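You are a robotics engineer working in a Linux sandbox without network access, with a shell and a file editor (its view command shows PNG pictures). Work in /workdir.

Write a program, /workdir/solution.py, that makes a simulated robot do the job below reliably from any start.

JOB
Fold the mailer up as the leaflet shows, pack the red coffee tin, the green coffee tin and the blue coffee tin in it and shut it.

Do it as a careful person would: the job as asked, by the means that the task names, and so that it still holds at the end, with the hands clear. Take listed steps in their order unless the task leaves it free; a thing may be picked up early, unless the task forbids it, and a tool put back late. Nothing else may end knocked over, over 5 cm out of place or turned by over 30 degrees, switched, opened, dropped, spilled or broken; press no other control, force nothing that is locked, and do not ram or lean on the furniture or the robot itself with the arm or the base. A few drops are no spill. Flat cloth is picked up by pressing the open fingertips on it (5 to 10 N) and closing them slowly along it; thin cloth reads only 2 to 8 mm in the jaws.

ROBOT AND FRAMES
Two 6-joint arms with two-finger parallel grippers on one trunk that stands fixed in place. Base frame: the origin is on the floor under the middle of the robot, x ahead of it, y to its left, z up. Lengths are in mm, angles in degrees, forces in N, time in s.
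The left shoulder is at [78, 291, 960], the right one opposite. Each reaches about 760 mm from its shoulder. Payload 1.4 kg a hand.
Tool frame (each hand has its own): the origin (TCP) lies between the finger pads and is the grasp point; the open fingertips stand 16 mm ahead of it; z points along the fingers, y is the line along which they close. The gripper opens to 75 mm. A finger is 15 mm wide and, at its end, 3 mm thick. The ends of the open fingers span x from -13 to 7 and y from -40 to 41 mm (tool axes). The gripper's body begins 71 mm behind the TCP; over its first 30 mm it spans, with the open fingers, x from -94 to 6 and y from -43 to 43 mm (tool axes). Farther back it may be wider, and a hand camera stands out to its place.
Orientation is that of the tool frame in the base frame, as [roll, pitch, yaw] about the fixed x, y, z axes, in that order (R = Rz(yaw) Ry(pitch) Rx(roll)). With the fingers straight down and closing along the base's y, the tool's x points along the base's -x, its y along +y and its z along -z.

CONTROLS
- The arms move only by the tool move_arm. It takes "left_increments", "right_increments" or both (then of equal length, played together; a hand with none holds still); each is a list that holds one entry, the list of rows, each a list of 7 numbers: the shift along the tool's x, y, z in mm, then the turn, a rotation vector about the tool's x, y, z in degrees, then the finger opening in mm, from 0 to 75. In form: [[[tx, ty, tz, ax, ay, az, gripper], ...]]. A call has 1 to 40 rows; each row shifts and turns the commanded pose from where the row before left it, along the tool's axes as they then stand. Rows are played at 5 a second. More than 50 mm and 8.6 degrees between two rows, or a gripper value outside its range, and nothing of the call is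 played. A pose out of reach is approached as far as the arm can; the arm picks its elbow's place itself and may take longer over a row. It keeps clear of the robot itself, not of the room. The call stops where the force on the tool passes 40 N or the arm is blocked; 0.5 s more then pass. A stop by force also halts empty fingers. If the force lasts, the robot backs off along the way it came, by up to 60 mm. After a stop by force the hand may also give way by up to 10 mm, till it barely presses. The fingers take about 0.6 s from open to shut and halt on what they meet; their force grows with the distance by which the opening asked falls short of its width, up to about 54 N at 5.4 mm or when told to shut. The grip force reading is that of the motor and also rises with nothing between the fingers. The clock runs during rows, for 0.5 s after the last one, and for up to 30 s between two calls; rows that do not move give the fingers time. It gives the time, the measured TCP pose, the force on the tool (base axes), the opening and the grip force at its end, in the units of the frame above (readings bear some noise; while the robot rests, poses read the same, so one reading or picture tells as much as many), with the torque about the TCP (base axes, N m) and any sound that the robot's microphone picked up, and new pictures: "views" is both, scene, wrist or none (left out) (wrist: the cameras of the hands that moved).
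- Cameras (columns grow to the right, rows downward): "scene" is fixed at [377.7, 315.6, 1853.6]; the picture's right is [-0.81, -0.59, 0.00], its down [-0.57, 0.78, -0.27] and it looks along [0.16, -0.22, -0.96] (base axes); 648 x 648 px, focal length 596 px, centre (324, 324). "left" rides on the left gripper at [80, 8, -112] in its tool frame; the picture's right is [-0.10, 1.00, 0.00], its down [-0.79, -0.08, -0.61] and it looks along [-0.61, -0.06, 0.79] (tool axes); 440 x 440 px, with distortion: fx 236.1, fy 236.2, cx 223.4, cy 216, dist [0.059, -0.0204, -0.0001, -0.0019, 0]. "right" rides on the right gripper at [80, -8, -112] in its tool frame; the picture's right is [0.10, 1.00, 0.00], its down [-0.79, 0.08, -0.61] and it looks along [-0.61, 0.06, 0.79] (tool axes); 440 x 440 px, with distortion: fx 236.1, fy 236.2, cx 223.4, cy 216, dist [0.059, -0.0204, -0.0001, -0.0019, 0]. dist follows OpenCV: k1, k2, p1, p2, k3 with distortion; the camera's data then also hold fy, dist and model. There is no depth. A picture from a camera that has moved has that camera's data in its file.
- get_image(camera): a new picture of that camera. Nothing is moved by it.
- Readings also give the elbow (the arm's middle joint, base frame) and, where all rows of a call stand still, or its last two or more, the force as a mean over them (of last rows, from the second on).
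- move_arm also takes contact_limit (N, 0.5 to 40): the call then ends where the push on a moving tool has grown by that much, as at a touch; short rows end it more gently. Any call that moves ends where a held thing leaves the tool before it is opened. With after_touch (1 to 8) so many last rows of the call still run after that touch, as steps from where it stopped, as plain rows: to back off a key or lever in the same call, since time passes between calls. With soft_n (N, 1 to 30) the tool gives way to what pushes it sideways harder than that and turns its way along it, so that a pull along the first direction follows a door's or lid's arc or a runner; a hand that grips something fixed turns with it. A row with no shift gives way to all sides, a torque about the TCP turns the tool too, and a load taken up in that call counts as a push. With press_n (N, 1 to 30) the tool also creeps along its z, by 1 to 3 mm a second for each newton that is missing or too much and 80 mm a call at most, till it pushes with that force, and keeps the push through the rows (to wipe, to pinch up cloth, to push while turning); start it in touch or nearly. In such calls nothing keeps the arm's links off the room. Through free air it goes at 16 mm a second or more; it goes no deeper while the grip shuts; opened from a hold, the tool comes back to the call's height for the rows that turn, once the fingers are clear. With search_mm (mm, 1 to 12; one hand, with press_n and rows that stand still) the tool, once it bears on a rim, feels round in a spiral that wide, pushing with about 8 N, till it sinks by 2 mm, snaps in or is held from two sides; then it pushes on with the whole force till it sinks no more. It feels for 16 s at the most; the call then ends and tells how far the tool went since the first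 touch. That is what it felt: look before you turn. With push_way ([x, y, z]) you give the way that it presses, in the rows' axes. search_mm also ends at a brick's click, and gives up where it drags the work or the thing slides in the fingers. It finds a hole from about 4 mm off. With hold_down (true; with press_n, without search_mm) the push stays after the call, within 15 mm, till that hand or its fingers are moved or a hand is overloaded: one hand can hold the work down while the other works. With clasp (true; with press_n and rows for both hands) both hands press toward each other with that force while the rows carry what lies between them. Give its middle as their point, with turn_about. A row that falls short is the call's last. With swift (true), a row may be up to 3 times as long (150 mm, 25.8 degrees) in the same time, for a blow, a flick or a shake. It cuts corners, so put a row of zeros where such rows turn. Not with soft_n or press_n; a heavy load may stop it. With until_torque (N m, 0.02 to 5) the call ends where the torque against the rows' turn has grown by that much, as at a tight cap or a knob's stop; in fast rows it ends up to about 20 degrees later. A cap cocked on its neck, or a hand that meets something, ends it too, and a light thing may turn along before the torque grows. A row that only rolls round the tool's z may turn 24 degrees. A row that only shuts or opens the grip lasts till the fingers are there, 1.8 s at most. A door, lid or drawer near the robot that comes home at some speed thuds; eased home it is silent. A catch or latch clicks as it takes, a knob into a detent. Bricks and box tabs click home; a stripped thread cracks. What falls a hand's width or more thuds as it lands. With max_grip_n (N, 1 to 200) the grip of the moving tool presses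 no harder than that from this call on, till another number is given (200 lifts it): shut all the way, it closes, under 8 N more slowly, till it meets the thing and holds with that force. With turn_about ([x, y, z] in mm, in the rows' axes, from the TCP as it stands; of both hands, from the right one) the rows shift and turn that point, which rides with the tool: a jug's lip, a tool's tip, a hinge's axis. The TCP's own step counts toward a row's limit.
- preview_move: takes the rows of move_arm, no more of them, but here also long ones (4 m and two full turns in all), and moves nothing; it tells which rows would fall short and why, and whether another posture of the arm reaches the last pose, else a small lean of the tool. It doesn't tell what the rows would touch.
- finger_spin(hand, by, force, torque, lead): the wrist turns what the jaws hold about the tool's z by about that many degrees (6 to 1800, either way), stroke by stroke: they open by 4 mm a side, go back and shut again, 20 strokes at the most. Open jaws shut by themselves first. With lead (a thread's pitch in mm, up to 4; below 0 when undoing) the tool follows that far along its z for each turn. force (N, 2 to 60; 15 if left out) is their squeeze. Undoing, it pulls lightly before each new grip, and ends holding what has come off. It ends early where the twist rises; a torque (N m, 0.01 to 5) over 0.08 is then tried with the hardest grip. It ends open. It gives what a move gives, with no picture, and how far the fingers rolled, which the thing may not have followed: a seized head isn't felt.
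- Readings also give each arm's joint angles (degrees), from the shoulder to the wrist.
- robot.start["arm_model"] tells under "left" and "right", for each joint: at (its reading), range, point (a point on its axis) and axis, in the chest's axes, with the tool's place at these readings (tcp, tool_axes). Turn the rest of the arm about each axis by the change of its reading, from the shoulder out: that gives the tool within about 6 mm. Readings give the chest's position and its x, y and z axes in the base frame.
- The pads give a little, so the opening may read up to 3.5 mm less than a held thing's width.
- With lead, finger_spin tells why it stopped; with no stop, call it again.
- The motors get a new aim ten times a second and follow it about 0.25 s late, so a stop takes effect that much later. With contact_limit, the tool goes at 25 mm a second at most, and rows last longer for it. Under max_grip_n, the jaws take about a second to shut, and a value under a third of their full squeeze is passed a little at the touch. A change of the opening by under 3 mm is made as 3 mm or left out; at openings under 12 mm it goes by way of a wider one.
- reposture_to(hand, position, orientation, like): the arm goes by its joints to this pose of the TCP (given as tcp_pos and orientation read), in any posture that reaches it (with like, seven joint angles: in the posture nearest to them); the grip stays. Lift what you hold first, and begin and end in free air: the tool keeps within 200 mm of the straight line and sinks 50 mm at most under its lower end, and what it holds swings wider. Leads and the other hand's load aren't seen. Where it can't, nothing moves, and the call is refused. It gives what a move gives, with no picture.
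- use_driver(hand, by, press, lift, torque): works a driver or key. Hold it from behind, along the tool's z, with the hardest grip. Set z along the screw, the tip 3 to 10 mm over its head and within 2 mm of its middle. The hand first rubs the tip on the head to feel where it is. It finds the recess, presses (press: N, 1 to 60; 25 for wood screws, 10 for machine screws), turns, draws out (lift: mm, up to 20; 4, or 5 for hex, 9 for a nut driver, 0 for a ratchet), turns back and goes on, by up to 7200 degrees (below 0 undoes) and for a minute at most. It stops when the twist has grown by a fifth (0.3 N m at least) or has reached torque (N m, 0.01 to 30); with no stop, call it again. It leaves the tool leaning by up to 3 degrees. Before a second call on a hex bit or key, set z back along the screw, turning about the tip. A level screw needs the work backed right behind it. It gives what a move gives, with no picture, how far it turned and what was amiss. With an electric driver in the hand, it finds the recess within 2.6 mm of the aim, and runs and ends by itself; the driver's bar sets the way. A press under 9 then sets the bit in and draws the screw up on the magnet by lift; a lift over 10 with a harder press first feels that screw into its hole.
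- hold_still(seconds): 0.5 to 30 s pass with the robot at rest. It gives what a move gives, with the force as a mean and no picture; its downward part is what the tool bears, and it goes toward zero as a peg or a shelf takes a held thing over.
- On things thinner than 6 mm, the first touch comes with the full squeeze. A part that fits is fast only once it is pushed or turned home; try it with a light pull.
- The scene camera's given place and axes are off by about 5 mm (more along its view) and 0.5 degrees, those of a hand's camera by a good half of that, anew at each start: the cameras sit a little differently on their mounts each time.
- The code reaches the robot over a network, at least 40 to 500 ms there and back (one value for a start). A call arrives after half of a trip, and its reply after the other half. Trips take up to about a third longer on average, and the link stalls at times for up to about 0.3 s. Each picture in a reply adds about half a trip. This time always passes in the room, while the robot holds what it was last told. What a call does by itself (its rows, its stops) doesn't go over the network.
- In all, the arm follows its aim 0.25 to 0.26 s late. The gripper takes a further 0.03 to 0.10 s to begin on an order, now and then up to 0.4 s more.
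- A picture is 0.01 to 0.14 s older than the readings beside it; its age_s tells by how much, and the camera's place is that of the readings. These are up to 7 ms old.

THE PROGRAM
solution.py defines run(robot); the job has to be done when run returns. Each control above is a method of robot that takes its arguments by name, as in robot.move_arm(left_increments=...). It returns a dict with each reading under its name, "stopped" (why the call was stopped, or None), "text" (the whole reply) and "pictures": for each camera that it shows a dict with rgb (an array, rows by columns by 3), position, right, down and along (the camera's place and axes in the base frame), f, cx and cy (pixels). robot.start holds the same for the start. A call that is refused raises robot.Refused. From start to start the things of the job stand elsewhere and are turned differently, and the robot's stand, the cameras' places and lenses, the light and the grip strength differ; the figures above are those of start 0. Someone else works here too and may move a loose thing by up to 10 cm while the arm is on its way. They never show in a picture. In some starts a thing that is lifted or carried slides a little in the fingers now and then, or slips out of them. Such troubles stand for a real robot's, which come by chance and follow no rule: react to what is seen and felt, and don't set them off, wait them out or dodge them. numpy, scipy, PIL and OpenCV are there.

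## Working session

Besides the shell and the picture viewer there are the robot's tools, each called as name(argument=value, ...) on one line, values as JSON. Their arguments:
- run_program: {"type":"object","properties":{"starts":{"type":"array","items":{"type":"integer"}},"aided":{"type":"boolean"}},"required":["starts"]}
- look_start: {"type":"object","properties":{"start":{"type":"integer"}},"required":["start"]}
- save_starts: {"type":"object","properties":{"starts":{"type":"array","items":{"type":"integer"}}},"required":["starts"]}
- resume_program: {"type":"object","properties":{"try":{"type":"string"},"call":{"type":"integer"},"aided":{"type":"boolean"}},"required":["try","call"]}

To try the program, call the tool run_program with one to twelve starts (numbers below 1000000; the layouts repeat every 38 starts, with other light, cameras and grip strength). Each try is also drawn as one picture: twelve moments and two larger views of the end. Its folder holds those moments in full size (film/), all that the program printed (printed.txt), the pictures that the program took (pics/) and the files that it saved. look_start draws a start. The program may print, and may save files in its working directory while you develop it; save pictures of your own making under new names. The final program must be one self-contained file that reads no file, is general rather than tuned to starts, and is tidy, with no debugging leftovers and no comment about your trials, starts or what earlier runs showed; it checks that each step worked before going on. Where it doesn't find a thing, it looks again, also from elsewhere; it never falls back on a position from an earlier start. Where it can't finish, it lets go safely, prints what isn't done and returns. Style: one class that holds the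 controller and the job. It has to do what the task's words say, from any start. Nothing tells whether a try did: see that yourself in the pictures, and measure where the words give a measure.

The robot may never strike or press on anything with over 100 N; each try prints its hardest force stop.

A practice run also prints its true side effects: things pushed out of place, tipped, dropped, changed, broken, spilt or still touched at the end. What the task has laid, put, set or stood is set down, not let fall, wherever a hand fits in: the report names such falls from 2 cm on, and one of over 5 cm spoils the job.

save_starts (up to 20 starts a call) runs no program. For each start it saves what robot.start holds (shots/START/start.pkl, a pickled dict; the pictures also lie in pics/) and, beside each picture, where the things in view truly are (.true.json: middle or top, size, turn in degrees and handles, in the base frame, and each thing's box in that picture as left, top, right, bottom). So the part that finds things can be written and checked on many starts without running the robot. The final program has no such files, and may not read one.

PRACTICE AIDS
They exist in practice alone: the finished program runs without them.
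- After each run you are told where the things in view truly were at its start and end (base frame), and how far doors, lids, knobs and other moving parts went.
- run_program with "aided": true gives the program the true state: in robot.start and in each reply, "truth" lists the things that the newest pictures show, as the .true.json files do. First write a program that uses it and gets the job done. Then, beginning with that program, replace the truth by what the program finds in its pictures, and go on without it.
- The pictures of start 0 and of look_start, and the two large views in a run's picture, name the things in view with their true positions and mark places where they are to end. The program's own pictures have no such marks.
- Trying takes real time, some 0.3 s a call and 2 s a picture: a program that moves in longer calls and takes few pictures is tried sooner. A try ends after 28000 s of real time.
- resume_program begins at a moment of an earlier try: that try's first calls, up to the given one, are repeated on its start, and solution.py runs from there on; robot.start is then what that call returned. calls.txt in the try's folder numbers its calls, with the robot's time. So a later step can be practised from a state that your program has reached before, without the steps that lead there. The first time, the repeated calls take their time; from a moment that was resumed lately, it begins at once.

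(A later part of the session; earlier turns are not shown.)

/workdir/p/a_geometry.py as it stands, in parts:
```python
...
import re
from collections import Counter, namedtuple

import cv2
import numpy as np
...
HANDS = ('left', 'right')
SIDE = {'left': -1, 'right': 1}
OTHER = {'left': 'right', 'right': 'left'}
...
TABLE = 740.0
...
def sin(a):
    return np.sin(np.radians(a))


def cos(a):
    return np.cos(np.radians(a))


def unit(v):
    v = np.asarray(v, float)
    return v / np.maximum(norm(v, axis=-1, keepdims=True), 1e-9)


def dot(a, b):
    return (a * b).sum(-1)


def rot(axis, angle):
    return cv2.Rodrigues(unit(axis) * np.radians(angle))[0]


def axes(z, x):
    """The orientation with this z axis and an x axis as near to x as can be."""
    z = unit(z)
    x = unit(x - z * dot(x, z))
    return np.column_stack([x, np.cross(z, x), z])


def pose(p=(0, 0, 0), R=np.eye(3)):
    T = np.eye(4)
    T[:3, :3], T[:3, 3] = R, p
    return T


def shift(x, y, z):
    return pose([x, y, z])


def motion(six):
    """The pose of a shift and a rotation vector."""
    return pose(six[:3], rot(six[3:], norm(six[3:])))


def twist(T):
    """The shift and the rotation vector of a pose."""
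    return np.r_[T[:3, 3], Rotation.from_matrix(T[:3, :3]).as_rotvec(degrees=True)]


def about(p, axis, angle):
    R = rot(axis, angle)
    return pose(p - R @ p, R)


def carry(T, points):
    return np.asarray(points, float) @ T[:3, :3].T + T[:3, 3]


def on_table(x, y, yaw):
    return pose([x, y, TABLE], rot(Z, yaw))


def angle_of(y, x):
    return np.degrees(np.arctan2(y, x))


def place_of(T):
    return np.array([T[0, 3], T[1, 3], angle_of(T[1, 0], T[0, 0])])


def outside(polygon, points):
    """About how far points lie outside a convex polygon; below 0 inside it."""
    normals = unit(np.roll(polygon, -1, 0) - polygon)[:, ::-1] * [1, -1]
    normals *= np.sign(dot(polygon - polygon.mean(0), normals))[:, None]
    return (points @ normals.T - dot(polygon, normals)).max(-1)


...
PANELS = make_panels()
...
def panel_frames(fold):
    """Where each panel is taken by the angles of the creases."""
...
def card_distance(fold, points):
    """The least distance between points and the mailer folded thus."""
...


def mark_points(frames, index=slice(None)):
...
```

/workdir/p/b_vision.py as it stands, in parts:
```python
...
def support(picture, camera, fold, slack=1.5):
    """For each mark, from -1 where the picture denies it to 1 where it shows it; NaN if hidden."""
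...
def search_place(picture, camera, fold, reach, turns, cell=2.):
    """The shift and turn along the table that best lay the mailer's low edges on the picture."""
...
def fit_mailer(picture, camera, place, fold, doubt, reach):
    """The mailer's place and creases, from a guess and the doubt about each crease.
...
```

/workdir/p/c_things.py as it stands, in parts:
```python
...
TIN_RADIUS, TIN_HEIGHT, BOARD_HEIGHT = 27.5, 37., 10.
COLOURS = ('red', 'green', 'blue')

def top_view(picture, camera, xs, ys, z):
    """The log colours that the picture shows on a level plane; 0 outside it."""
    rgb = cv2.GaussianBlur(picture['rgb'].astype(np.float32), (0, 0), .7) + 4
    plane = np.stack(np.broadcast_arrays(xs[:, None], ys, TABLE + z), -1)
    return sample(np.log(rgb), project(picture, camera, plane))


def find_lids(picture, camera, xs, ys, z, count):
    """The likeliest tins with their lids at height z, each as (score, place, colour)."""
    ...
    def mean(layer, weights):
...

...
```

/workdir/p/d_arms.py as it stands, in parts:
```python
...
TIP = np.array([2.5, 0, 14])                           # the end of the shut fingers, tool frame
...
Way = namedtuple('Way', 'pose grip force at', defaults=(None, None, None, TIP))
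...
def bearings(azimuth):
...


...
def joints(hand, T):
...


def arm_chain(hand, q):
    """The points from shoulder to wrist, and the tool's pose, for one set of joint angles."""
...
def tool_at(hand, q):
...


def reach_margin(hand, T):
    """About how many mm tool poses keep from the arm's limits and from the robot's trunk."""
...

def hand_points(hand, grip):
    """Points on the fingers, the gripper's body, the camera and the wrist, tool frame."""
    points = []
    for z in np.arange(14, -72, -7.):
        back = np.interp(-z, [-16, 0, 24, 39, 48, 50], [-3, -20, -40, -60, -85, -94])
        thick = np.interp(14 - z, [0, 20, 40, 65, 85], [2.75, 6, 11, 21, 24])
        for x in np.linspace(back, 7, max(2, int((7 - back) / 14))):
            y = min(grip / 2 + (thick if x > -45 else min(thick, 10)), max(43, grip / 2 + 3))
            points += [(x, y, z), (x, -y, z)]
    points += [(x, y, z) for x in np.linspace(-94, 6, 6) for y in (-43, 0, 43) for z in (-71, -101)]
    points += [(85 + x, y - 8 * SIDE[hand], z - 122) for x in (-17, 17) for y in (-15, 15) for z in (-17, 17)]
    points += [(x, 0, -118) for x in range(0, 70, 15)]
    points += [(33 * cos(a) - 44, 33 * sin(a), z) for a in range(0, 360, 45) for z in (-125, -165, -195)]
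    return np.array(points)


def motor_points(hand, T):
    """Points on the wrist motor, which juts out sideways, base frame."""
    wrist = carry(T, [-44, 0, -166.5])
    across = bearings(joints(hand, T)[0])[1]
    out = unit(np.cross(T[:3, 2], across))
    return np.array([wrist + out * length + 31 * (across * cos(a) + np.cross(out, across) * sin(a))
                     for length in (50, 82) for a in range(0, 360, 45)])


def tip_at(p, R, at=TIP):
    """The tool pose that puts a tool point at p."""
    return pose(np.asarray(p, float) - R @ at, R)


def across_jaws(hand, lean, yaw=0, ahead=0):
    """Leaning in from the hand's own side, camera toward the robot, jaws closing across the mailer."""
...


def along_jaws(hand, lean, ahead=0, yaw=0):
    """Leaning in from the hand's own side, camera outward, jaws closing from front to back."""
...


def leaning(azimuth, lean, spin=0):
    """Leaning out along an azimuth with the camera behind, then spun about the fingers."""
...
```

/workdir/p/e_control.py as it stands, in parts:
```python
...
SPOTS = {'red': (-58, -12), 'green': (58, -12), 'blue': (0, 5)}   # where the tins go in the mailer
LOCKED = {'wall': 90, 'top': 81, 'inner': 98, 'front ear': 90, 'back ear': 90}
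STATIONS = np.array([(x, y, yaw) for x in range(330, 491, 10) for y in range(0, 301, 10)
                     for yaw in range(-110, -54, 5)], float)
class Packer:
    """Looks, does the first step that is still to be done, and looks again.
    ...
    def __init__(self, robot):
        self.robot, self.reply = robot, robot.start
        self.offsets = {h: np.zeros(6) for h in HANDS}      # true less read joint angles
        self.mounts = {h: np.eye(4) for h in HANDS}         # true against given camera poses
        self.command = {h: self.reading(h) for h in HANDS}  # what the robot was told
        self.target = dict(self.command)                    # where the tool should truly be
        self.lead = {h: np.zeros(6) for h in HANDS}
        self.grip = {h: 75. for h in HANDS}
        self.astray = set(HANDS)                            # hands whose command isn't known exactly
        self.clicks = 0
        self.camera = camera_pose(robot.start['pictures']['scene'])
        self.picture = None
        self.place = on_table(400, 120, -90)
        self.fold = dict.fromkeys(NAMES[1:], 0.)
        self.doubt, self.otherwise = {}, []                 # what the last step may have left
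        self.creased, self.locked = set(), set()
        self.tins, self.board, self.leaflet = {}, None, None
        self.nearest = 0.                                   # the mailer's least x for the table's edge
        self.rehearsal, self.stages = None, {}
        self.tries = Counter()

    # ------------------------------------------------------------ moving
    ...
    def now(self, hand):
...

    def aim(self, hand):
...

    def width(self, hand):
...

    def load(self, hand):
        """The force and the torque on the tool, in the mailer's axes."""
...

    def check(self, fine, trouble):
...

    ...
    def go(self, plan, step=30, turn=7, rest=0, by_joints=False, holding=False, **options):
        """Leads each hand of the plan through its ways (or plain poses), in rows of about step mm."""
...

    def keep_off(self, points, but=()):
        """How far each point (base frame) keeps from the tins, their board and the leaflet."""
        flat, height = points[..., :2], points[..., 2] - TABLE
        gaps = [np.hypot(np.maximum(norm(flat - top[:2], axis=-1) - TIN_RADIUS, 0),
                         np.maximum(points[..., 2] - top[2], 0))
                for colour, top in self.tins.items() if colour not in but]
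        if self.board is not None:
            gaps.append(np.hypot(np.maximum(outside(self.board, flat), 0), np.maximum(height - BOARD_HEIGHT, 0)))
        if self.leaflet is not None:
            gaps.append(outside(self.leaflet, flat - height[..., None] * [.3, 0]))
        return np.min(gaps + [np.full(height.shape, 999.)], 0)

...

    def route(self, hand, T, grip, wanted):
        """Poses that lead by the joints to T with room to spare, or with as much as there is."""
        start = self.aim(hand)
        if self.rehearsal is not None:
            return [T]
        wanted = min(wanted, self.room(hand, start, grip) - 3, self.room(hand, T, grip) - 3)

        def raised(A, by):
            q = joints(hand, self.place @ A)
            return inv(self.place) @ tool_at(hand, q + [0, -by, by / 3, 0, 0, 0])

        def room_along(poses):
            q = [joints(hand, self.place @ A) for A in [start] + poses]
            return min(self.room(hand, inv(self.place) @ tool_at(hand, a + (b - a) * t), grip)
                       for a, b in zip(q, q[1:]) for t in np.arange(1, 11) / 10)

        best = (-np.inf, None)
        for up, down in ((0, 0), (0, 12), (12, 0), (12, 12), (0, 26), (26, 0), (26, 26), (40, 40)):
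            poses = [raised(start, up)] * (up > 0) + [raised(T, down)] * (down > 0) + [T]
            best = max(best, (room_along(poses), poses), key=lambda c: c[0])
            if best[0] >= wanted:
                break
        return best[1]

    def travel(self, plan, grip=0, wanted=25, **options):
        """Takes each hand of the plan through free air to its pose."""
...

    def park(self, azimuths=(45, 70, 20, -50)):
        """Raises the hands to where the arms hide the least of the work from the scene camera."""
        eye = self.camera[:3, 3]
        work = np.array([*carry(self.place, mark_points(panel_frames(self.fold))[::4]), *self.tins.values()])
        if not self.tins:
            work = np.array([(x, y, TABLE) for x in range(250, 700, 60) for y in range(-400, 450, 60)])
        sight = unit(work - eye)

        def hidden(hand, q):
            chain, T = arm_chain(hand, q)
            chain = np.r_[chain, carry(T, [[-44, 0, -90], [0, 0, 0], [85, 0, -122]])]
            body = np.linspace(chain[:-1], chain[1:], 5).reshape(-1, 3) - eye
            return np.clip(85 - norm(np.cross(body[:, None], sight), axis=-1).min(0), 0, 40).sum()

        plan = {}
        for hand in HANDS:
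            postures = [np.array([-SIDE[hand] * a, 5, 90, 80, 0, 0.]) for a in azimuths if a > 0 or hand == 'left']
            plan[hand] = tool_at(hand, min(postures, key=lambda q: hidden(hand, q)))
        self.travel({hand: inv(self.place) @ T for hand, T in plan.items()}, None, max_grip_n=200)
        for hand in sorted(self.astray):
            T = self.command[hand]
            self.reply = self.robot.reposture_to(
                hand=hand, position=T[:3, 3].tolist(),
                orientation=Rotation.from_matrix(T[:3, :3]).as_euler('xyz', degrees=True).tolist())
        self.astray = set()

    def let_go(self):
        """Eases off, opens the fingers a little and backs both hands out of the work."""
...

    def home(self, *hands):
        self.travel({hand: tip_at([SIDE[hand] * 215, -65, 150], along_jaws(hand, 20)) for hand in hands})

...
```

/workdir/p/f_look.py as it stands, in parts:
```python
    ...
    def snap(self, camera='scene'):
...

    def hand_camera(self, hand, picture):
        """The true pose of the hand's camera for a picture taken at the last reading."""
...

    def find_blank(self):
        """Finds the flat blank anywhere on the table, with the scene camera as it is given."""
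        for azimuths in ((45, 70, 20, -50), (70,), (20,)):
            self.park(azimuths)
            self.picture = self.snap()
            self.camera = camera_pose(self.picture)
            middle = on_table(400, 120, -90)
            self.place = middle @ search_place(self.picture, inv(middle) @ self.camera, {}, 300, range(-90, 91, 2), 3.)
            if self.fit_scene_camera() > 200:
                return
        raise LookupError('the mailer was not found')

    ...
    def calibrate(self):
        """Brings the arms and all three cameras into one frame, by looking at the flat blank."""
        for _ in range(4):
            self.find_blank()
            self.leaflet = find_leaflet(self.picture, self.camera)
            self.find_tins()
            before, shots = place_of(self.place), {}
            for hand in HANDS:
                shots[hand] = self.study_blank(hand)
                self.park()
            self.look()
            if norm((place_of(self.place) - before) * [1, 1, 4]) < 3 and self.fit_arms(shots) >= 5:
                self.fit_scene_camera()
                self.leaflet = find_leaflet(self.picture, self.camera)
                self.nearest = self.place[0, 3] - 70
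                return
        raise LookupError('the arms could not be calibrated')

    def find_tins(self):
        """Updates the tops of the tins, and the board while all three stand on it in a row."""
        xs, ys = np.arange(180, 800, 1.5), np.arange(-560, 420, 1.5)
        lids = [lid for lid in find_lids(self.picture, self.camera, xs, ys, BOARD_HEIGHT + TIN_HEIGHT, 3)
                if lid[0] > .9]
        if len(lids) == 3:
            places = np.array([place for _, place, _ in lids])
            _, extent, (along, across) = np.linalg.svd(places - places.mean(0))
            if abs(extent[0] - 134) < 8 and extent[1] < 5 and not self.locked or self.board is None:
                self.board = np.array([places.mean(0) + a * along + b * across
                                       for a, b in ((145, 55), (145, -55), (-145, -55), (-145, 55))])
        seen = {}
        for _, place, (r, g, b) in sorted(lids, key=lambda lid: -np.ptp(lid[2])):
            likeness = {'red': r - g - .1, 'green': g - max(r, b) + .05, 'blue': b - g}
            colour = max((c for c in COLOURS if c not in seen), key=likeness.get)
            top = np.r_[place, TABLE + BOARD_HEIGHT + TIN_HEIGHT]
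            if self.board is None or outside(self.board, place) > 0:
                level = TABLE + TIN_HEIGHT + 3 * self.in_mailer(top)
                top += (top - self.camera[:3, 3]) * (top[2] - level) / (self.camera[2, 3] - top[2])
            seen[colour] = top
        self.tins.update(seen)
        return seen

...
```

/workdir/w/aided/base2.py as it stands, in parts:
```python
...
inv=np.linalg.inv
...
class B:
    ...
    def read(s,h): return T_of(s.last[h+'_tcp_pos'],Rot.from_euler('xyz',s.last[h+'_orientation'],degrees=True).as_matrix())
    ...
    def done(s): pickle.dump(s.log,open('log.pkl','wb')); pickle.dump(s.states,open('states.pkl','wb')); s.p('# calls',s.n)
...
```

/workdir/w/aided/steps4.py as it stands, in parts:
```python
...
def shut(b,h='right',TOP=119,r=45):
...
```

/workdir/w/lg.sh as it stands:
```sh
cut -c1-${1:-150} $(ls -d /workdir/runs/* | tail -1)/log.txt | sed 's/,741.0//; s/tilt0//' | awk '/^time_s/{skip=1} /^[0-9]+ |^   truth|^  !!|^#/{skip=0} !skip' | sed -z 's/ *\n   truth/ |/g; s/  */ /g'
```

```bash
cd /workdir; cut -c1-130 runs/024_start14/log.txt | sed 's/,741.0//; s/tilt0//' | sed -z 's/ *\n   truth/ |/g; s/  */ /g' | head -70
```

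```text
4 press l [-140 -0.2 2.4] e [0.0 -0.2 -0.6] r [-0.1 -0.1 -0.3] F [0.0 -1.8 8.5] w 0.0 
4 press r [140 -1.2 2.8] e [0.2 -1.2 -0.2] r [0.0 0.1 0.2] F [-1.2 -0.5 10.4] w 0.0 | @0,-0,-0
5 drag l [-209 -26 2.2] e [-2.9 -0.7 -0.8] r [0.2 0.7 -0.4] F [3.3 2.9 8.8] w 0.0 
5 drag r [64 41 2.4] e [-2.7 4.7 -0.6] r [1.2 0.7 -0.3] F [4.2 -2.4 6.8] w 0.0 | @-63,6,12 | @-63,6,12
# pinch (238, 0) right 10 25
11 down r [244 1.5 8.2] e [-1.1 1.5 -1.8] r [-0.2 0.3 0.1] F [0.7 -0.1 0.0] w 74.8 | @0,-0,0
12 land r [246 -0.2 -0.6] e [0.5 -0.2 -0.6] r [-0.3 -0.1 0.0] F [1.2 -2.3 10.6] w 74.5 | @0,-0,0
13 load r [173 -3.1 1.2] e [2.3 -2.9 -2.9] r [0.1 -1.0 0.2] F [-8.1 -0.7 20] w 74.0 | @0,-0,0
# lever 36
14 load r [173 -3.3 -0.3] e [-0.3 -0.2 -0.8] r [0.4 -0.3 -0.1] F [-4.5 -0.3 23] w 74.0 | @0,-0,0
# lever 16
15 load r [171 -4.7 -0.3] e [-1.4 -1.3 0.8] r [-0.0 0.5 0.3] F [-0.8 1.9 26] w 74.0 | @0,-0,0
# lever -20
16 close r [171 -4.0 -0.3] e [-1.3 -0.7 0.8] r [0.2 0.6 -0.0] F [-1.5 0.9 26] w 68.5 | @1,-0,0
17 rot r [173 -4.7 -0.3] e [-1.0 -0.6 0.9] r [-0.2 1.2 0.5] F [1.2 -0.9 27] w 68.2 | @1,-0,0 RIW=6 RWT=6
18 rot r [178 -3.8 1.2] e [3.6 0.2 2.4] r [-0.2 -0.8 0.9] F [-0.6 0.6 30] w 62.2 | @0,-0,0 RIW=32 | @0,-0,0 RIW=11 RWT=0
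# pinch (-55, -128.7) left 0 44
23 down l [-55 -136 10.4] e [-0.4 -0.2 0.4] r [0.2 -0.2 0.0] F [-0.1 -0.0 1.0] w 75.0 | @0,-0,0
24 land l [-55 -137 0.2] e [-0.3 -0.9 0.2] r [-0.2 0.2 -0.1] F [-1.0 -1.2 11.7] w 75.0 | @0,-0,0
25 load l [-56 -64 3.3] e [-0.9 -2.0 -1.4] r [-0.3 0.1 -0.9] F [-0.8 6.8 19.2] w 74.2 | @0,-0,0
# lever 31
26 load l [-54 -64 2.2] e [1.6 -0.3 -0.3] r [-0.1 -0.5 -1.4] F [1.3 8.6 27] w 74.2 | @0,-0,0
# lever 35
27 load l [-53 -64 1.7] e [1.3 -0.3 0.3] r [0.2 -0.2 -1.1] F [0.7 6.7 28] w 74.2 | @0,-0,0
# lever 31
28 load l [-52 -65 0.9] e [1.4 -0.3 -0.0] r [0.2 -0.3 -1.0] F [3.2 6.2 29] w 74.2 | @0,-0,0
# lever 32
29 close l [-52 -65 1.3] e [1.3 -0.9 0.4] r [0.3 -0.3 -0.9] F [0.8 2.1 26] w 67.8 | @0,-2,0
30 rot l [-53 -68 1.6] e [-0.9 1.0 0.8] r [1.3 0.6 0.2] F [1.6 -1.9 28] w 66.5 | @0,-2,0 FW=12
31 rot l [-54 -69 4.6] e [-1.6 -0.6 3.8] r [0.1 0.5 0.8] F [2.3 -0.1 34] w 64.8 | @0,-2,0 FW=37 | @-1,-3,0 FW=14
# pinch (-238, 0) left 0 113
35 down l [-248 -0.5 10.5] e [-2.7 -0.5 0.5] r [0.1 0.0 -0.1] F [0.9 -1.1 1.4] w 74.8 | @0,-0,0
36 land l [-244 -0.2 -0.4] e [0.6 -0.2 -0.4] r [0.0 0.1 -0.3] F [-0.7 -1.3 11.4] w 74.8 | @0,-0,0
37 load l [-172 -0.9 2.4] e [-2.3 -0.3 -2.0] r [-0.0 1.6 1.0] F [5.6 -0.9 18.3] w 74.2 | @0,-0,0
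# lever 30
38 load l [-170 -1.0 2.0] e [1.7 -0.1 0.4] r [0.3 -0.5 -0.4] F [-0.0 1.3 22] w 74.8 | @0,-0,0
# lever -40
39 close l [-168 -0.8 2.0] e [3.4 0.1 0.4] r [0.4 -0.7 -0.3] F [-0.0 0.4 23] w 69.0 | @-1,-0,0
40 rot l [-171 -1.2 1.9] e [0.2 -0.3 0.4] r [0.4 -0.3 -0.3] F [-1.6 0.6 28] w 68.5 | @-1,-0,0 LIW=7 LWT=6
41 rot l [-173 -1.5 1.7] e [-1.7 -0.7 0.3] r [-0.2 0.3 -0.5] F [-0.1 -2.4 28] w 62.0 | @0,-0,0 LIW=33 LWT=5 | @0,-0,0 LIW=10 LWT=0
# pinch (-150, 195) left 20 31
45 down l [-158 197 10.3] e [-0.9 1.9 0.3] r [0.0 -0.1 -0.0] F [1.0 0.6 0.1] w 75.0 | @0,-0,0
46 land l [-157 196 0.0] e [-0.1 1.3 0.0] r [0.4 -0.0 -0.1] F [0.8 2.6 9.3] w 75.0 | @0,-0,0
47 load l [-85 192 -0.1] e [-2.8 -4.4 -5.1] r [-0.1 1.8 -1.1] F [5.1 1.2 21] w 74.5 | @0,-0,0
# lever 16
48 load l [-84 191 -1.4] e [1.5 -0.8 -0.5] r [0.1 -0.3 -0.1] F [0.1 -0.3 24] w 75.0 | @0,-0,0
# lever -37
49 close l [-82 191 -0.7] e [2.9 -0.6 0.2] r [0.2 -0.5 0.0] F [0.9 -0.5 23] w 67.0 | @-1,-0,0
50 rot l [-84 191 -1.0] e [2.6 -0.6 0.1] r [0.1 -1.2 -0.5] F [-1.0 -0.7 25] w 66.5 | @-1,-0,0 LWG=14
51 rot l [-86 191 -2.6] e [0.1 -0.4 -1.6] r [-0.0 -0.7 -0.4] F [-0.8 -1.1 27] w 59.5 | @-1,-0,0 LWG=40 | @-1,-0,0 LWG=15
57 hold r [76 -21 4.1] e [1.0 -1.1 1.1] r [-0.1 0.3 -0.1] F [-0.9 0.6 12.0] w 0.0 | @0,-0,0
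58 under l [-145 198 3.8] e [-1.1 -0.4 0.5] r [0.2 -0.0 -0.1] F [-0.5 -2.6 0.5] w 0.0 | @0,1,0 LWG=16
59 lift l [-135 201 22] e [-5.3 4.3 -2.8] r [0.9 1.5 0.3] F [-4.4 3.1 -0.9] w 0.0 | @1,2,-1 LWG=35
60 sweep l [-125 163 94] e [0.2 3.1 -0.6] r [0.0 0.1 0.1] F [-1.4 4.7 -0.5] w 0.0 | @1,2,-1 LWG=22
61 sweep l [-125 67 133] e [-0.2 0.5 -0.4] r [0.1 -0.1 -0.1] F [0.6 -0.8 0.5] w 0.0 | @1,2,-1
62 sweep l [-124 0.5 118] e [0.5 0.0 2.3] r [-0.1 -0.4 -0.1] F [-1.0 3.3 0.0] w 0.0 | @1,2,-1
 !! unhold right hand out of reach, approached as far as the arm can: row 5 (row 5: the arm would meet the robot's body; short by
# calls 64
```

```bash
cd /workdir; for r in 033 037; do echo == $r; cut -c1-130 runs/${r}_start14/log.txt | sed 's/,741.0//; s/tilt0//' | awk '/^time_s/{skip=1} /^[0-9]+ |^   truth|^  !!|^#/{skip=0} !skip' | sed -z 's/ *\n   truth/ |/g; s/  */ /g' | cut -c1-190 | head -62; done
```

```text
== 033
57 hold r [75 -28 2.9] e [0.5 -3.4 -0.1] r [-0.4 0.4 0.3] F [-2.0 -0.0 21] w 0.0 | @0,-0,0
58 low l [-160 202 4.7] e [1.9 1.1 1.8] r [0.5 -0.2 0.2] F [-1.4 1.9 0.5] w 74.5 | @0,-0,0
59 under l [-101 204 15.4] e [-5.6 4.4 -4.8] r [0.7 1.3 0.6] F [-1.7 2.6 -1.9] w 74.8 | @1,2,-1 BW=6 L=2 LWG=26
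60 lift l [-101 101 130] e [-6.1 6.7 -2.7] r [0.8 1.8 2.2] F [-1.6 3.9 -3.7] w 74.8 | @1,2,-1 BW=73 L=8 LWG=33
61 out l [-175 186 65] e [-0.2 1.4 0.5] r [-0.0 0.0 0.0] F [3.0 -3.0 0.8] w 74.5 | @1,2,-1 BW=28 L=0 LWG=17
63 under l [-105 199 10.9] e [-0.4 -1.0 0.0] r [0.3 -0.1 -0.1] F [-1.8 2.2 -1.2] w 0.0 | @1,2,-1
64 sweep l [-94 27 140] e [-5.8 5.9 -1.8] r [1.6 1.2 -0.1] F [-1.0 2.1 0.2] w 0.0 | @3,5,-3 BW=107 L=6 LWG=20
65 return l [-89 171 90] e [-0.9 1.5 1.9] r [0.2 0.2 0.0] F [-1.2 4.5 0.3] w 0.0 | @3,5,-3 BW=58 L=2
70 hold r [145 -40 3.6] e [1.5 -4.7 0.6] r [-0.8 0.0 0.2] F [-2.0 0.5 24] w 0.0 | @3,-3,1 BW=56
71 sweep l [-87 -0.2 129] e [1.2 5.8 2.2] r [0.8 -0.6 0.2] F [-0.2 2.3 1.3] w 0.0 | @3,-3,1 BW=115 L=5 RFE=1
72 sweep l [-87 -21 77] e [0.6 7.9 3.4] r [1.6 -0.6 -0.1] F [0.8 2.5 1.7] w 0.0 | @3,-3,1 BW=136 L=9 LBE=-2 RBE=-2
73 slide l [-86 15.5 42] e [1.9 -11.1 7.0] r [-2.8 -1.7 0.7] F [-6.2 -4.2 13.5] w 0.0 | @3,-3,1 BW=140 L=2 LBE=-7 RBE=-7
74 press l [-86 11.3 37] e [1.8 -12.6 5.4] r [-3.1 -1.3 0.6] F [-4.9 4.4 16.4] w 0.0 | @3,-3,1 BW=147 LBE=-22 RBE=-22
75 press l [-85 4.7 28] e [2.6 -14.6 5.0] r [-3.3 -1.7 0.8] F [-5.0 6.1 27] w 0.0 | @3,-3,1 BW=152 LBE=-36 RBE=-36
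76 press l [-85 1.6 22] e [3.2 -16.7 0.6] r [-3.5 -1.5 0.4] F [-2.6 8.4 26] w 0.0 | @3,-3,1 BW=159 LBE=-63 RBE=-64
77 return l [-201 124 51] e [-0.7 -0.1 1.1] r [0.0 -0.1 0.1] F [1.2 -3.0 1.0] w 0.0 | @3,-3,1 LBE=-31 RBE=-32
83 press l [-140 -43 3.0] e [0.1 -2.8 0.0] r [-0.6 -0.1 0.1] F [1.0 0.1 11.4] w 0.0 
83 press r [139 -40 4.1] e [-1.2 -0.5 1.1] r [-0.2 0.7 -0.1] F [0.3 0.3 11.0] w 0.0 | @-0,0,0
84 drag l [-147 -29 2.5] e [4.7 -29 -0.5] r [-6.2 -1.9 -0.1] F [1.4 -6.5 12.7] w 0.0 
84 drag r [136 -24 2.6] e [8.0 -36 -0.4] r [-8.5 -0.5 1.3] F [3.2 -7.1 16.7] w 0.0 | @-5,16,1 | @-12,29,2 LWG=19
92 hold l [-11.2 10.2 3.1] e [-1.2 -1.8 0.1] r [0.1 -0.2 -0.1] F [2.7 1.4 20] w 0.0 | @0,0,0 BW=85 L=1
93 down r [75 -138 6.9] e [-0.4 0.7 2.9] r [-0.1 -0.1 -0.3] F [-0.5 -0.3 1.5] w 0.0 | @0,0,0
94 touch r [77 -128 3.9] e [1.6 -1.6 0.3] r [-0.4 -0.0 -0.1] F [0.4 -8.0 6.0] w 0.0 | @0,0,0
95 lift r [78 -117 24] e [2.7 0.9 -1.8] r [0.0 -0.4 -0.7] F [-0.3 -7.4 -2.3] w 0.0 | @-1,1,1 FW=33
96 lift r [78 -71 53] e [2.5 0.0 1.8] r [-0.2 0.2 -0.2] F [3.6 -6.4 -1.8] w 0.0 | @-1,1,1 FW=85
97 over r [76 -33 42] e [1.5 1.3 1.8] r [0.6 0.1 -0.2] F [1.7 -5.0 2.9] w 0.0 | @-1,1,1 FW=132 RFE=0
98 over r [77 -27 35] e [1.6 0.2 2.5] r [0.3 0.1 -0.4] F [2.1 -6.7 10.2] w 0.0 | @-1,2,1 FW=142 LFE=-14 RFE=-14
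99 over r [76 -21 26] e [1.1 1.1 0.6] r [0.5 0.2 -0.1] F [0.8 -7.4 19.1] w 0.0 | @-1,2,1 FW=153 LFE=-50 RFE=-50
100 over r [76 -18.2 17.5] e [0.6 1.3 -1.1] r [0.8 0.1 0.0] F [0.8 -7.5 27] w 0.0 | @-1,2,1 FW=162 RFE=-79
101 back r [78 -102 112] e [2.7 -0.8 -2.6] r [-0.2 -0.4 0.2] F [0.7 -0.3 -1.8] w 0.0 | @-1,2,1 FW=91 RFE=-40
107 hold l [-40 -7.5 3.1] e [-0.4 -2.5 0.1] r [0.2 -0.0 0.1] F [-1.1 -1.0 18.4] w 0.0 | @-0,0,-0 BW=81 L=-1
109 ear r [88 28 23] e [3.1 -2.3 -1.1] r [-0.3 -0.2 0.2] F [2.4 -2.6 1.5] w 0.0 | @-0,0,-0 BW=82 RBE=122 | @-0,0,-0 RBE=62
112 ear r [163 -127 34] e [78 -96 10.3] r [-3.0 -0.8 -0.7] F [-0.7 1.9 -0.9] w 0.0 stopped in row 7 (right hand): the force on the | @-2,5,2 FW=85
# calls 112
== 037
107 hold l [-41 -7.4 3.4] e [-1.4 -2.4 0.4] r [-0.5 0.2 0.0] F [-1.1 -1.5 16.8] w 0.0 | @1,-0,-0 LFE=-40
110 ear r [68 44 23] e [1.1 -5.6 -1.0] r [-0.6 -0.1 0.6] F [1.9 -2.4 1.1] w 0.0 | @1,-0,-0 BW=81 RBE=155 | @1,-0,-0 RBE=80
115 ear r [69 -48 23] e [2.0 1.1 -0.8] r [0.5 -0.7 -0.3] F [1.8 -2.9 0.9] w 0.0 | @-5,4,2 FW=82 RFE=160 | @-5,4,2 RFE=83
123 hold r [41 -5.2 3.6] e [1.1 -0.2 0.6] r [-0.1 0.1 -0.0] F [0.4 -0.4 18.2] w 0.0 | @0,0,0
126 ear l [-66 47 23] e [1.0 -2.2 -0.7] r [-0.4 -0.4 -0.3] F [0.0 -2.2 1.6] w 0.0 | @0,0,0 BW=77 LBE=155 | @0,0,0 LBE=80
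131 ear l [-70 -45 24] e [-3.2 3.8 -0.0] r [1.1 0.6 -0.4] F [-0.8 -1.4 -0.6] w 0.0 | @0,0,0 FW=84 LFE=152 | @0,0,0 LFE=78
138 hold l [-52 -9.5 2.3] e [-2.2 -4.5 -0.7] r [-0.4 0.1 -0.0] F [-0.7 -0.1 22] w 0.0 | @0,0,0
140 nudge r [205 1.2 109] e [-0.4 1.2 -0.7] r [-0.1 -0.0 0.1] F [0.1 2.7 -1.8] w 0.0 | @0,1,0 BW=88 RWG=1
143 nudge r [52 -97 98] e [2.1 -1.1 -1.1] r [-0.2 -0.3 0.3] F [-0.1 -0.8 -1.0] w 0.0 | @0,1,0 FW=92 L=-2
146 low r [254 -10.3 2.4] e [3.6 -0.3 -0.4] r [0.2 -0.3 0.2] F [0.3 0.3 0.3] w 0.0 | @0,1,0
147 under r [213 -10.4 44] e [3.1 -0.4 -5.0] r [0.2 -0.9 -0.1] F [0.3 0.6 -1.6] w 0.0 | @0,1,0 FW=91 RIW=23 ROW=12 RWT=8
148 raise r [113 -9.9 110] e [1.7 -0.1 -1.5] r [-0.3 -0.4 0.3] F [1.4 -1.2 1.2] w 0.0 | @0,1,0 BW=84 FW=87 RBE=88 RFE=88 RIW=22 ROW=77
149 roll r [91 -8.8 72] e [1.3 0.9 4.2] r [0.5 0.8 0.3] F [3.9 -2.4 4.6] w 64.2 | @0,1,0 RBE=90 RFE=90 RIW=36 ROW=90 RWT=20
150 roll r [86 -7.4 59] e [0.4 2.2 2.8] r [0.6 0.6 -0.1] F [2.4 -1.0 2.2] w 55.5 | @0,1,0 RIW=41 RWT=46
151 roll r [88 -6.6 46] e [-0.1 3.0 2.8] r [0.5 1.2 -0.1] F [2.2 -1.4 3.2] w 45.8 | @0,1,0 RIW=42 RWT=73
152 roll r [90 -6.7 39] e [-0.4 3.0 4.0] r [0.5 1.1 -0.1] F [1.4 -2.2 3.3] w 39.0 | @0,1,0 RIW=40 RWT=89
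153 roll r [95 -6.1 33] e [0.3 3.5 3.7] r [0.7 0.4 0.0] F [-1.6 1.4 3.6] w 29.2 | @0,1,0 BW=86 RIW=50 RWT=98
154 roll r [98 -6.5 29] e [-1.4 3.1 4.2] r [0.7 0.6 0.0] F [0.3 1.1 6.2] w 21.5 | @0,1,0 RIW=63 ROW=90
155 click r [99 -6.2 28] e [-5.7 3.4 6.6] r [0.7 1.4 -0.1] F [0.1 0.2 9.4] w 20.5 | @0,1,0 RIW=67 RWT=95
156 off r [100 -38 115] e [0.3 -1.8 -3.0] r [-0.4 -0.5 0.2] F [-0.7 1.5 -1.2] w 30.5 | @0,1,0 RBE=84 RFE=85 RIW=34 ROW=51
# calls 156
```

View /workdir/runs/048_start14/film.png

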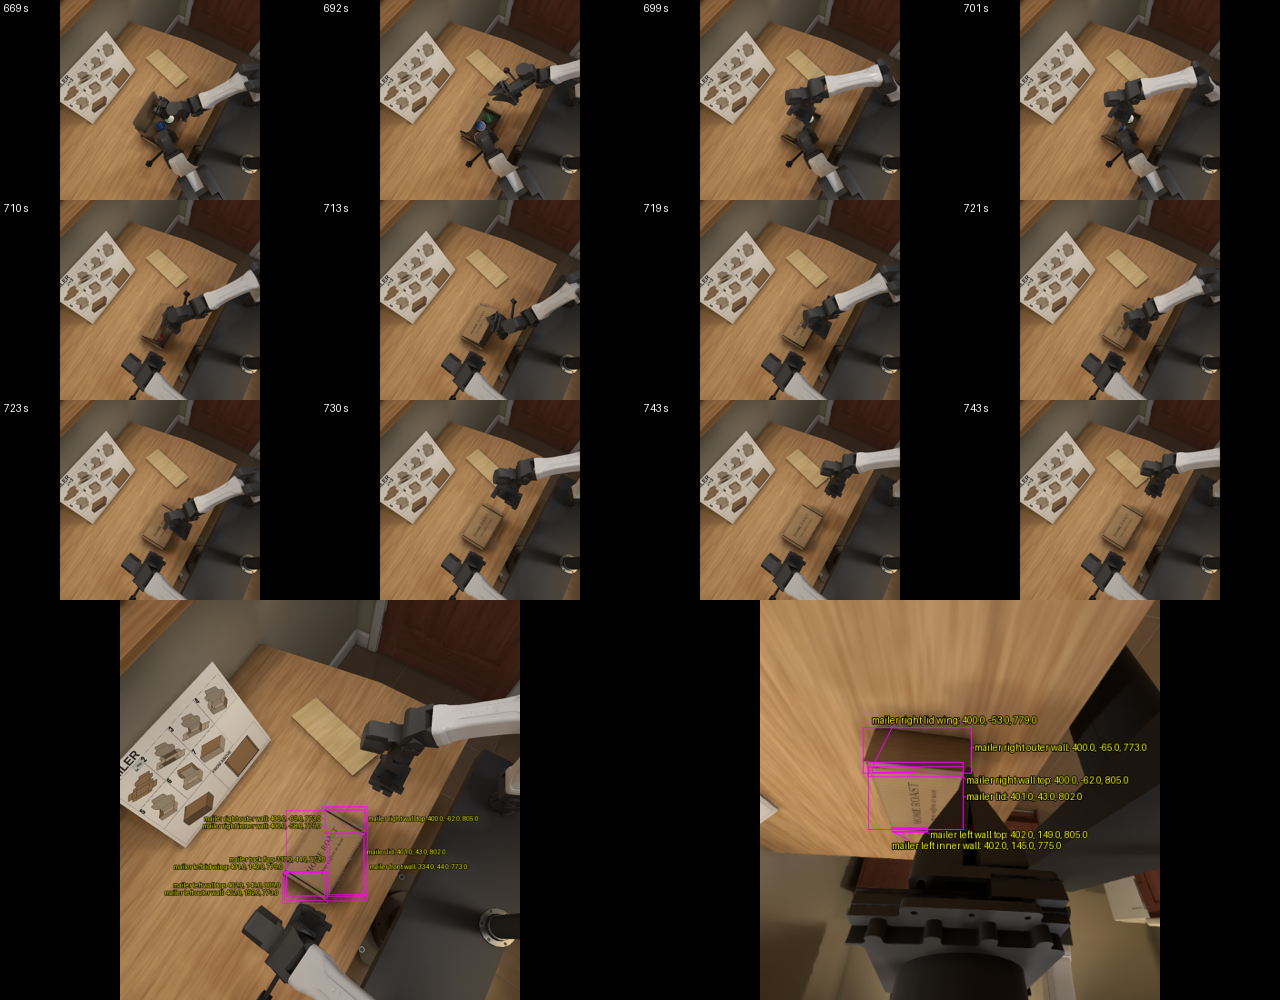

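```bash
cd /workdir; cat > p/g_steps.py <<'E'

    # ------------------------------------------------------------ holding and pushing the mailer

    def pin(self, hand, approach, R, force):
        """Sets the shut fingers on the last point of the approach and leans on it."""
        spot = tip_at(approach[-1], R)
        self.travel({hand: tip_at(approach[0], R)})
        self.confirm()
        self.go({hand: [tip_at(p, R) for p in approach[1:-1]] + [shift(0, 0, 11) @ spot]})
        self.go({hand: [spot, Way(spot, 0, -force * Z)]}, step=4, rest=1)

    def unpin(self, hand, *shifts):
        T = self.aim(hand)
        self.go({hand: [T, shift(0, 0, 8) @ T]}, step=6)
        self.go({hand: [shift(*s) @ T for s in shifts]})

    def pin_floor(self, hand, out, force):
        x = SIDE[hand] * out
        self.pin(hand, [(x, -40, 130), (x, -5, 70), (x, -5, 3)], along_jaws(hand, 30, 5), force)

    def unpin_floor(self, hand):
        self.unpin(hand, (0, 0, 67), (0, -35, 127), (SIDE[hand] * 100, -50, 150))

    def pin_tin(self, hand):
        x, y = max((self.packed or SPOTS).values(), key=lambda spot: SIDE[hand] * spot[0])
        self.pin(hand, [(1.5 * x, -55, 130), (x, y - 8, 75), (x, y, 41)], along_jaws(hand, 30, 28), 22)

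    def unpin_tin(self, hand):
        self.unpin(hand, (0, -8, 35), (SIDE[hand] * 30, -45, 90), (SIDE[hand] * 150, -50, 110))

    def drag(self, moves):
        """Takes the mailer through these moves with a fingertip on each flat side panel."""
        def hold(hand, spot, turn, lean, spin):
            azimuth = joints(hand, self.place @ moves[len(moves) // 2] @ pose(spot, axes(-Z, X)))[0]
            T = tip_at(spot, leaning(azimuth - place_of(self.place)[2] + turn, lean, spin))
            room = min(self.room(hand, shift(0, 0, z) @ T, 0, 30, self.place @ D)
                       for D in (moves[0], moves[-1]) for z in (0, 90))
            return min(room, 18) - .1 * abs(lean - 10) - .03 * abs(turn) - .01 * abs(spin) - .03 * abs(spot[1]), T

        holds = {hand: max((hold(hand, np.array([SIDE[hand] * 145, y, 3.]), turn, lean, spin)
                            for y in (0, -35) for turn in (0, -35, 35) for lean in (0, 12, 25, 38)
                            for spin in (0, -60, 60)), key=lambda h: h[0])[1] for hand in HANDS}
        self.travel({hand: shift(0, 0, 90) @ T for hand, T in holds.items()})
        self.confirm()
        self.go({hand: [shift(0, 0, 11) @ T] for hand, T in holds.items()})
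        self.go({hand: [T, Way(T, 0, -11 * Z)] for hand, T in holds.items()}, step=4, rest=1)
        push = {hand: 4 * unit(carry(moves[-1] @ T, TIP) - carry(T, TIP)) - 11 * Z for hand, T in holds.items()}
        self.go({hand: [Way(D @ T, 0, push[hand]) for D in moves] for hand, T in holds.items()}, step=10, rest=1)

        def short(hand):
            return (carry(moves[-1] @ holds[hand], TIP) - carry(self.now(hand), TIP)) * [1, 1, 0]

        for _ in range(2):
            if max(norm(short(hand)) for hand in HANDS) > 5:
                self.go({hand: [Way(pose(np.clip(short(hand), -20, 20)) @ self.aim(hand), 0, push[hand])]
                         for hand in HANDS}, step=6, rest=1)
        ends = {hand: pose(-short(hand)) @ moves[-1] @ T for hand, T in holds.items()}
        self.go({hand: [Way(T, 0, -11 * Z), T, shift(0, 0, 12) @ T] for hand, T in ends.items()}, step=6)
        self.go({hand: [shift(0, 0, 90) @ T] for hand, T in ends.items()})

    def slide(self, moves):
        """Takes the mailer through these moves by a side wall that is locked."""
        def hold(hand, ahead):
            T = tip_at([SIDE[hand] * 105, -25, 45 if self.packed else 32], across_jaws(hand, 0, 0, ahead))
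            reach = min(reach_margin(hand, self.place @ D @ shift(0, 0, z) @ T) for D in moves for z in (0, 60))
            return min(reach, 20) - .1 * ahead, hand, T

        _, hand, T = max((hold(h, ahead) for h in self.locked() for ahead in (22, 30, 38)), key=lambda h: h[0])
        above = shift(SIDE[hand] * 20, -45, 100) @ T
        self.travel({hand: above}, 36)
        self.confirm()
        self.go({hand: [shift(0, 0, 50) @ T, T]}, step=20, rest=1)
        self.go({hand: [Way(grip=0)]}, rest=5, max_grip_n=25)
        self.check(5 < self.width(hand) < 16, 'the side wall was missed')
        self.go({hand: [shift(0, 0, 2) @ D @ T for D in moves]}, step=12, rest=2, holding=True)
        self.go({hand: [Way(moves[-1] @ T, 36)] * 3 + [moves[-1] @ shift(0, 0, 50) @ T, moves[-1] @ above]},
                step=20, max_grip_n=200)

    def bring_to_station(self, name):
        """Moves the mailer to where the arms have reach and room for this step."""
        for _ in range(3):
            station = self.choose_station(name)
            if station is None:
                return
            here = place_of(self.place)
            moves = [inv(self.place) @ on_table(*(here + (station - here) * t)) for t in np.linspace(0, 1, 6)]
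            (self.slide if self.locked() else self.drag)(moves)
            self.place = self.place @ moves[-1]
            self.look()

    # ------------------------------------------------------------ folding the tray

    def lift_edge(self, name):
        """Bends a flat panel up a little: one finger pins the card while the other rolls its edge up."""
        edge, out = np.array([*EDGES[name], 0.]), PANELS[name].out
        axis, roll = np.cross(out, Z), 35

        def hold(hand, across, ahead):
            R = rot(axis, -4.3) @ axes(-across * sin(ahead) - Z * cos(ahead), across)
            inner = np.array([np.interp(ahead, [-10, -5, 5, 10], [-1, 2.5, 2.5, 6]), -np.sign(R[:, 1] @ out) * 37.5, 14])
            T = tip_at(edge + 7 * out, R, inner * [1, -1, 1])
            rolled = about(edge - 65 * out, axis, roll + 4) @ T
            room = min(self.room(hand, A, 75, 45) for A in (T, shift(0, 0, 70) @ T, rolled, shift(0, 0, 30) @ rolled))
            return min(room, 12) - .2 * abs(ahead) + .001 * reach_margin(hand, self.place @ T), hand, T, inner

        _, hand, T, inner = max((hold(h, across, ahead) for h in HANDS for across in (axis, -axis)
                                 for ahead in range(-30, 31, 5)), key=lambda h: h[0])
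        outer = inner * [1, -1, 1]
        self.travel({hand: shift(0, 0, 70) @ T}, 75)
        self.confirm()
        self.go({hand: [shift(0, 0, 10) @ T]}, rest=1)
        self.go({hand: [T, Way(T, 75, -10 * Z, outer)]}, step=3, rest=1)
        for _ in range(4):
            T = self.now(hand)
            self.go({hand: [Way(about(carry(T, outer), axis, .6) @ T, 75, -22 * Z, inner)]}, step=5, rest=1)
            force, torque = self.load(hand)
            if 1000 * dot(torque, axis) < -10 * max(force[2], 1):
                break
        self.go({hand: [Way(grip=0)]}, rest=6, max_grip_n=11)
        self.check(self.width(hand) > 55, 'the edge was missed')
        inner = inner * [1, self.width(hand) / 75, 1]
        pivot = np.r_[carry(self.now(hand), inner)[:2], carry(self.aim(hand), inner)[2]]
        T = tip_at(pivot, self.now(hand)[:3, :3], inner)
        self.expect({name: 12}, 4)
        self.go({hand: [Way(about(pivot, axis, a) @ T, 0, -force * Z, inner)
                        for a, force in ((0, 24), (12, 24), (roll, 26))]}, turn=2.5)
        held, T = self.width(hand) > 50, self.aim(hand)
        self.go({hand: [Way(T, 75), shift(0, 0, 6) @ T]}, step=12, rest=1, max_grip_n=200)
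        self.go({hand: [shift(0, 0, 35) @ T, shift(0, 0, 70) @ T]})
        self.check(held, 'the edge slipped from the fingers')
        self.done.add(name)

    def behind_back(self, angle, out, radius=None):
        """The left fingertip behind the back wall, or behind the lid that hangs on it."""
        radius = radius or np.interp(angle, [40, 90, 120, 143], [134, 150, 145, 120])
        R = across_jaws('left', np.interp(angle, [30, 90, 130], [52, 40, 30]),
                        np.interp(angle, [15, 45, 80], [25, 15, 0]), np.interp(angle, [90, 150], [0, 10]))
        return tip_at([-out, 66.5 + radius * cos(angle), 1.5 + radius * sin(angle)], R)

    def raise_back(self):
        """Gets a finger under the lid by its lifted wing and swings the back wall up."""
        low = np.array([2.5, 39, 14])

        def wedge(angle, out):
            R = rot(X, max(angle - 10, 0) / 2) @ across_jaws('left', 66, 22)
            return Way(tip_at([-out, 66.5 + 134 * cos(angle), 1.5 + 134 * sin(angle)], R, low), 75)

        if self.fold['back'] < 18 and 'left wing' not in self.done and self.rehearsal is None:
            return self.lift_edge('left wing')
        flat = self.fold['back'] < 18
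        self.done.discard('left wing')
        self.travel({'left': wedge(15, 180).pose if flat else self.behind_back(15, 180)}, 75 * flat)
        self.pin('right', [(75, -25, 110), (75, -25, 3)], across_jaws('right', 50, 30), 22)
        self.expect({'back': 56}, 30, {'lid': 4, 'left wing': 6})
        if flat:
            self.go({'left': [wedge(4, 170), wedge(.6, 162)]}, step=8, rest=1)
            self.go({'left': [wedge(.6, 140), wedge(1, 115), wedge(5, 105), wedge(8, 95)]}, step=8)
            self.go({'left': [wedge(a, 95) for a in np.linspace(8, 78, 7)[1:]]}, step=12)
            self.go({'left': [wedge(55, 95), wedge(32, 100), wedge(28, 175)]}, step=15)
        self.go({'left': [Way(grip=0), self.behind_back(10, 175), self.behind_back(4, 165)]}, rest=1)
        sweep = [self.behind_back(a, 105 if a < 40 else 88) for a in np.linspace(4, 108, 10)]
        self.go({'left': sweep}, step=13, rest=1)
        self.go({'left': sweep[:2:-1] + [self.behind_back(38, 200)]}, step=20)
        self.unpin('right', (70, 0, 50))

    def crease_back(self):
        """Presses the back wall far over, so that it stays upright when let go."""
        start = min(self.fold['back'] - 17, 40)
        self.travel({'left': self.behind_back(start, 200)})
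        self.pin('right', [(143, -35, 80), (143, -35, 3)], across_jaws('right', 45, 10), 24)
        self.expect({'back': 84}, 20, {'lid': 4})
        self.expect({'left back ear': -31, 'right back ear': -31}, 15)
        self.go({'left': [self.behind_back(a, 88) for a in np.linspace(start, 143, 11)]}, step=14, rest=1)
        self.go({'left': [self.behind_back(a, 88, r) for a, r in ((146, 90), (143, 62), (140, 52))]}, step=12, rest=1)
        for a, force in ((150, 10), (160, 18), (163, 26)):
            push = force * np.array([0, -sin(a), cos(a)])
            self.go({'left': [Way(self.behind_back(a - 5, 88, 52), 0, push)]}, step=6, rest=2)
        self.go({'left': [self.behind_back(a, 88, 52) for a in np.linspace(150, 60, 9)]
                 + [self.behind_back(40, 88, 70), self.behind_back(40, 200, 75)]}, step=15)
        self.unpin('right', (60, 0, 110))

    def raise_front(self):
        """Lifts the front wall by its edge and presses it far over."""
        def arc(angle, radius, wall=0, inward=0, onward=0):
            T = tip_at([75, -66.5 - radius * cos(angle), 1.5 + radius * sin(angle)],
                       along_jaws('right', 25, np.interp(angle, [60, 120], [22, 10])))
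            return Way(T, 0, rot(X, -wall) @ [0, inward, onward])

        self.travel({'right': shift(0, 0, 100) @ arc(2, 75).pose})
        self.pin('left', [(-10, 12, 90), (-10, 12, 3)], along_jaws('left', 40, 10), 22)
        self.expect({'front': 90}, 40)
        self.expect({'left front ear': -38, 'right front ear': -38}, 20)
        self.go({'right': [arc(8, 74), arc(2, 72)]}, step=20, rest=1)
        self.go({'right': [arc(2, 61), arc(2, 60, 13, 5)]}, step=5, rest=1)
        self.go({'right': [arc(12, 59, 22, 5, 3), arc(25, 57, 35, 4, 4.5)]}, step=5, rest=1)
        self.go({'right': [arc(40, 54, 48, 2, 4.5), arc(55, 51, 62, 1, 4.5), arc(70, 50, 75, 0, 4.5),
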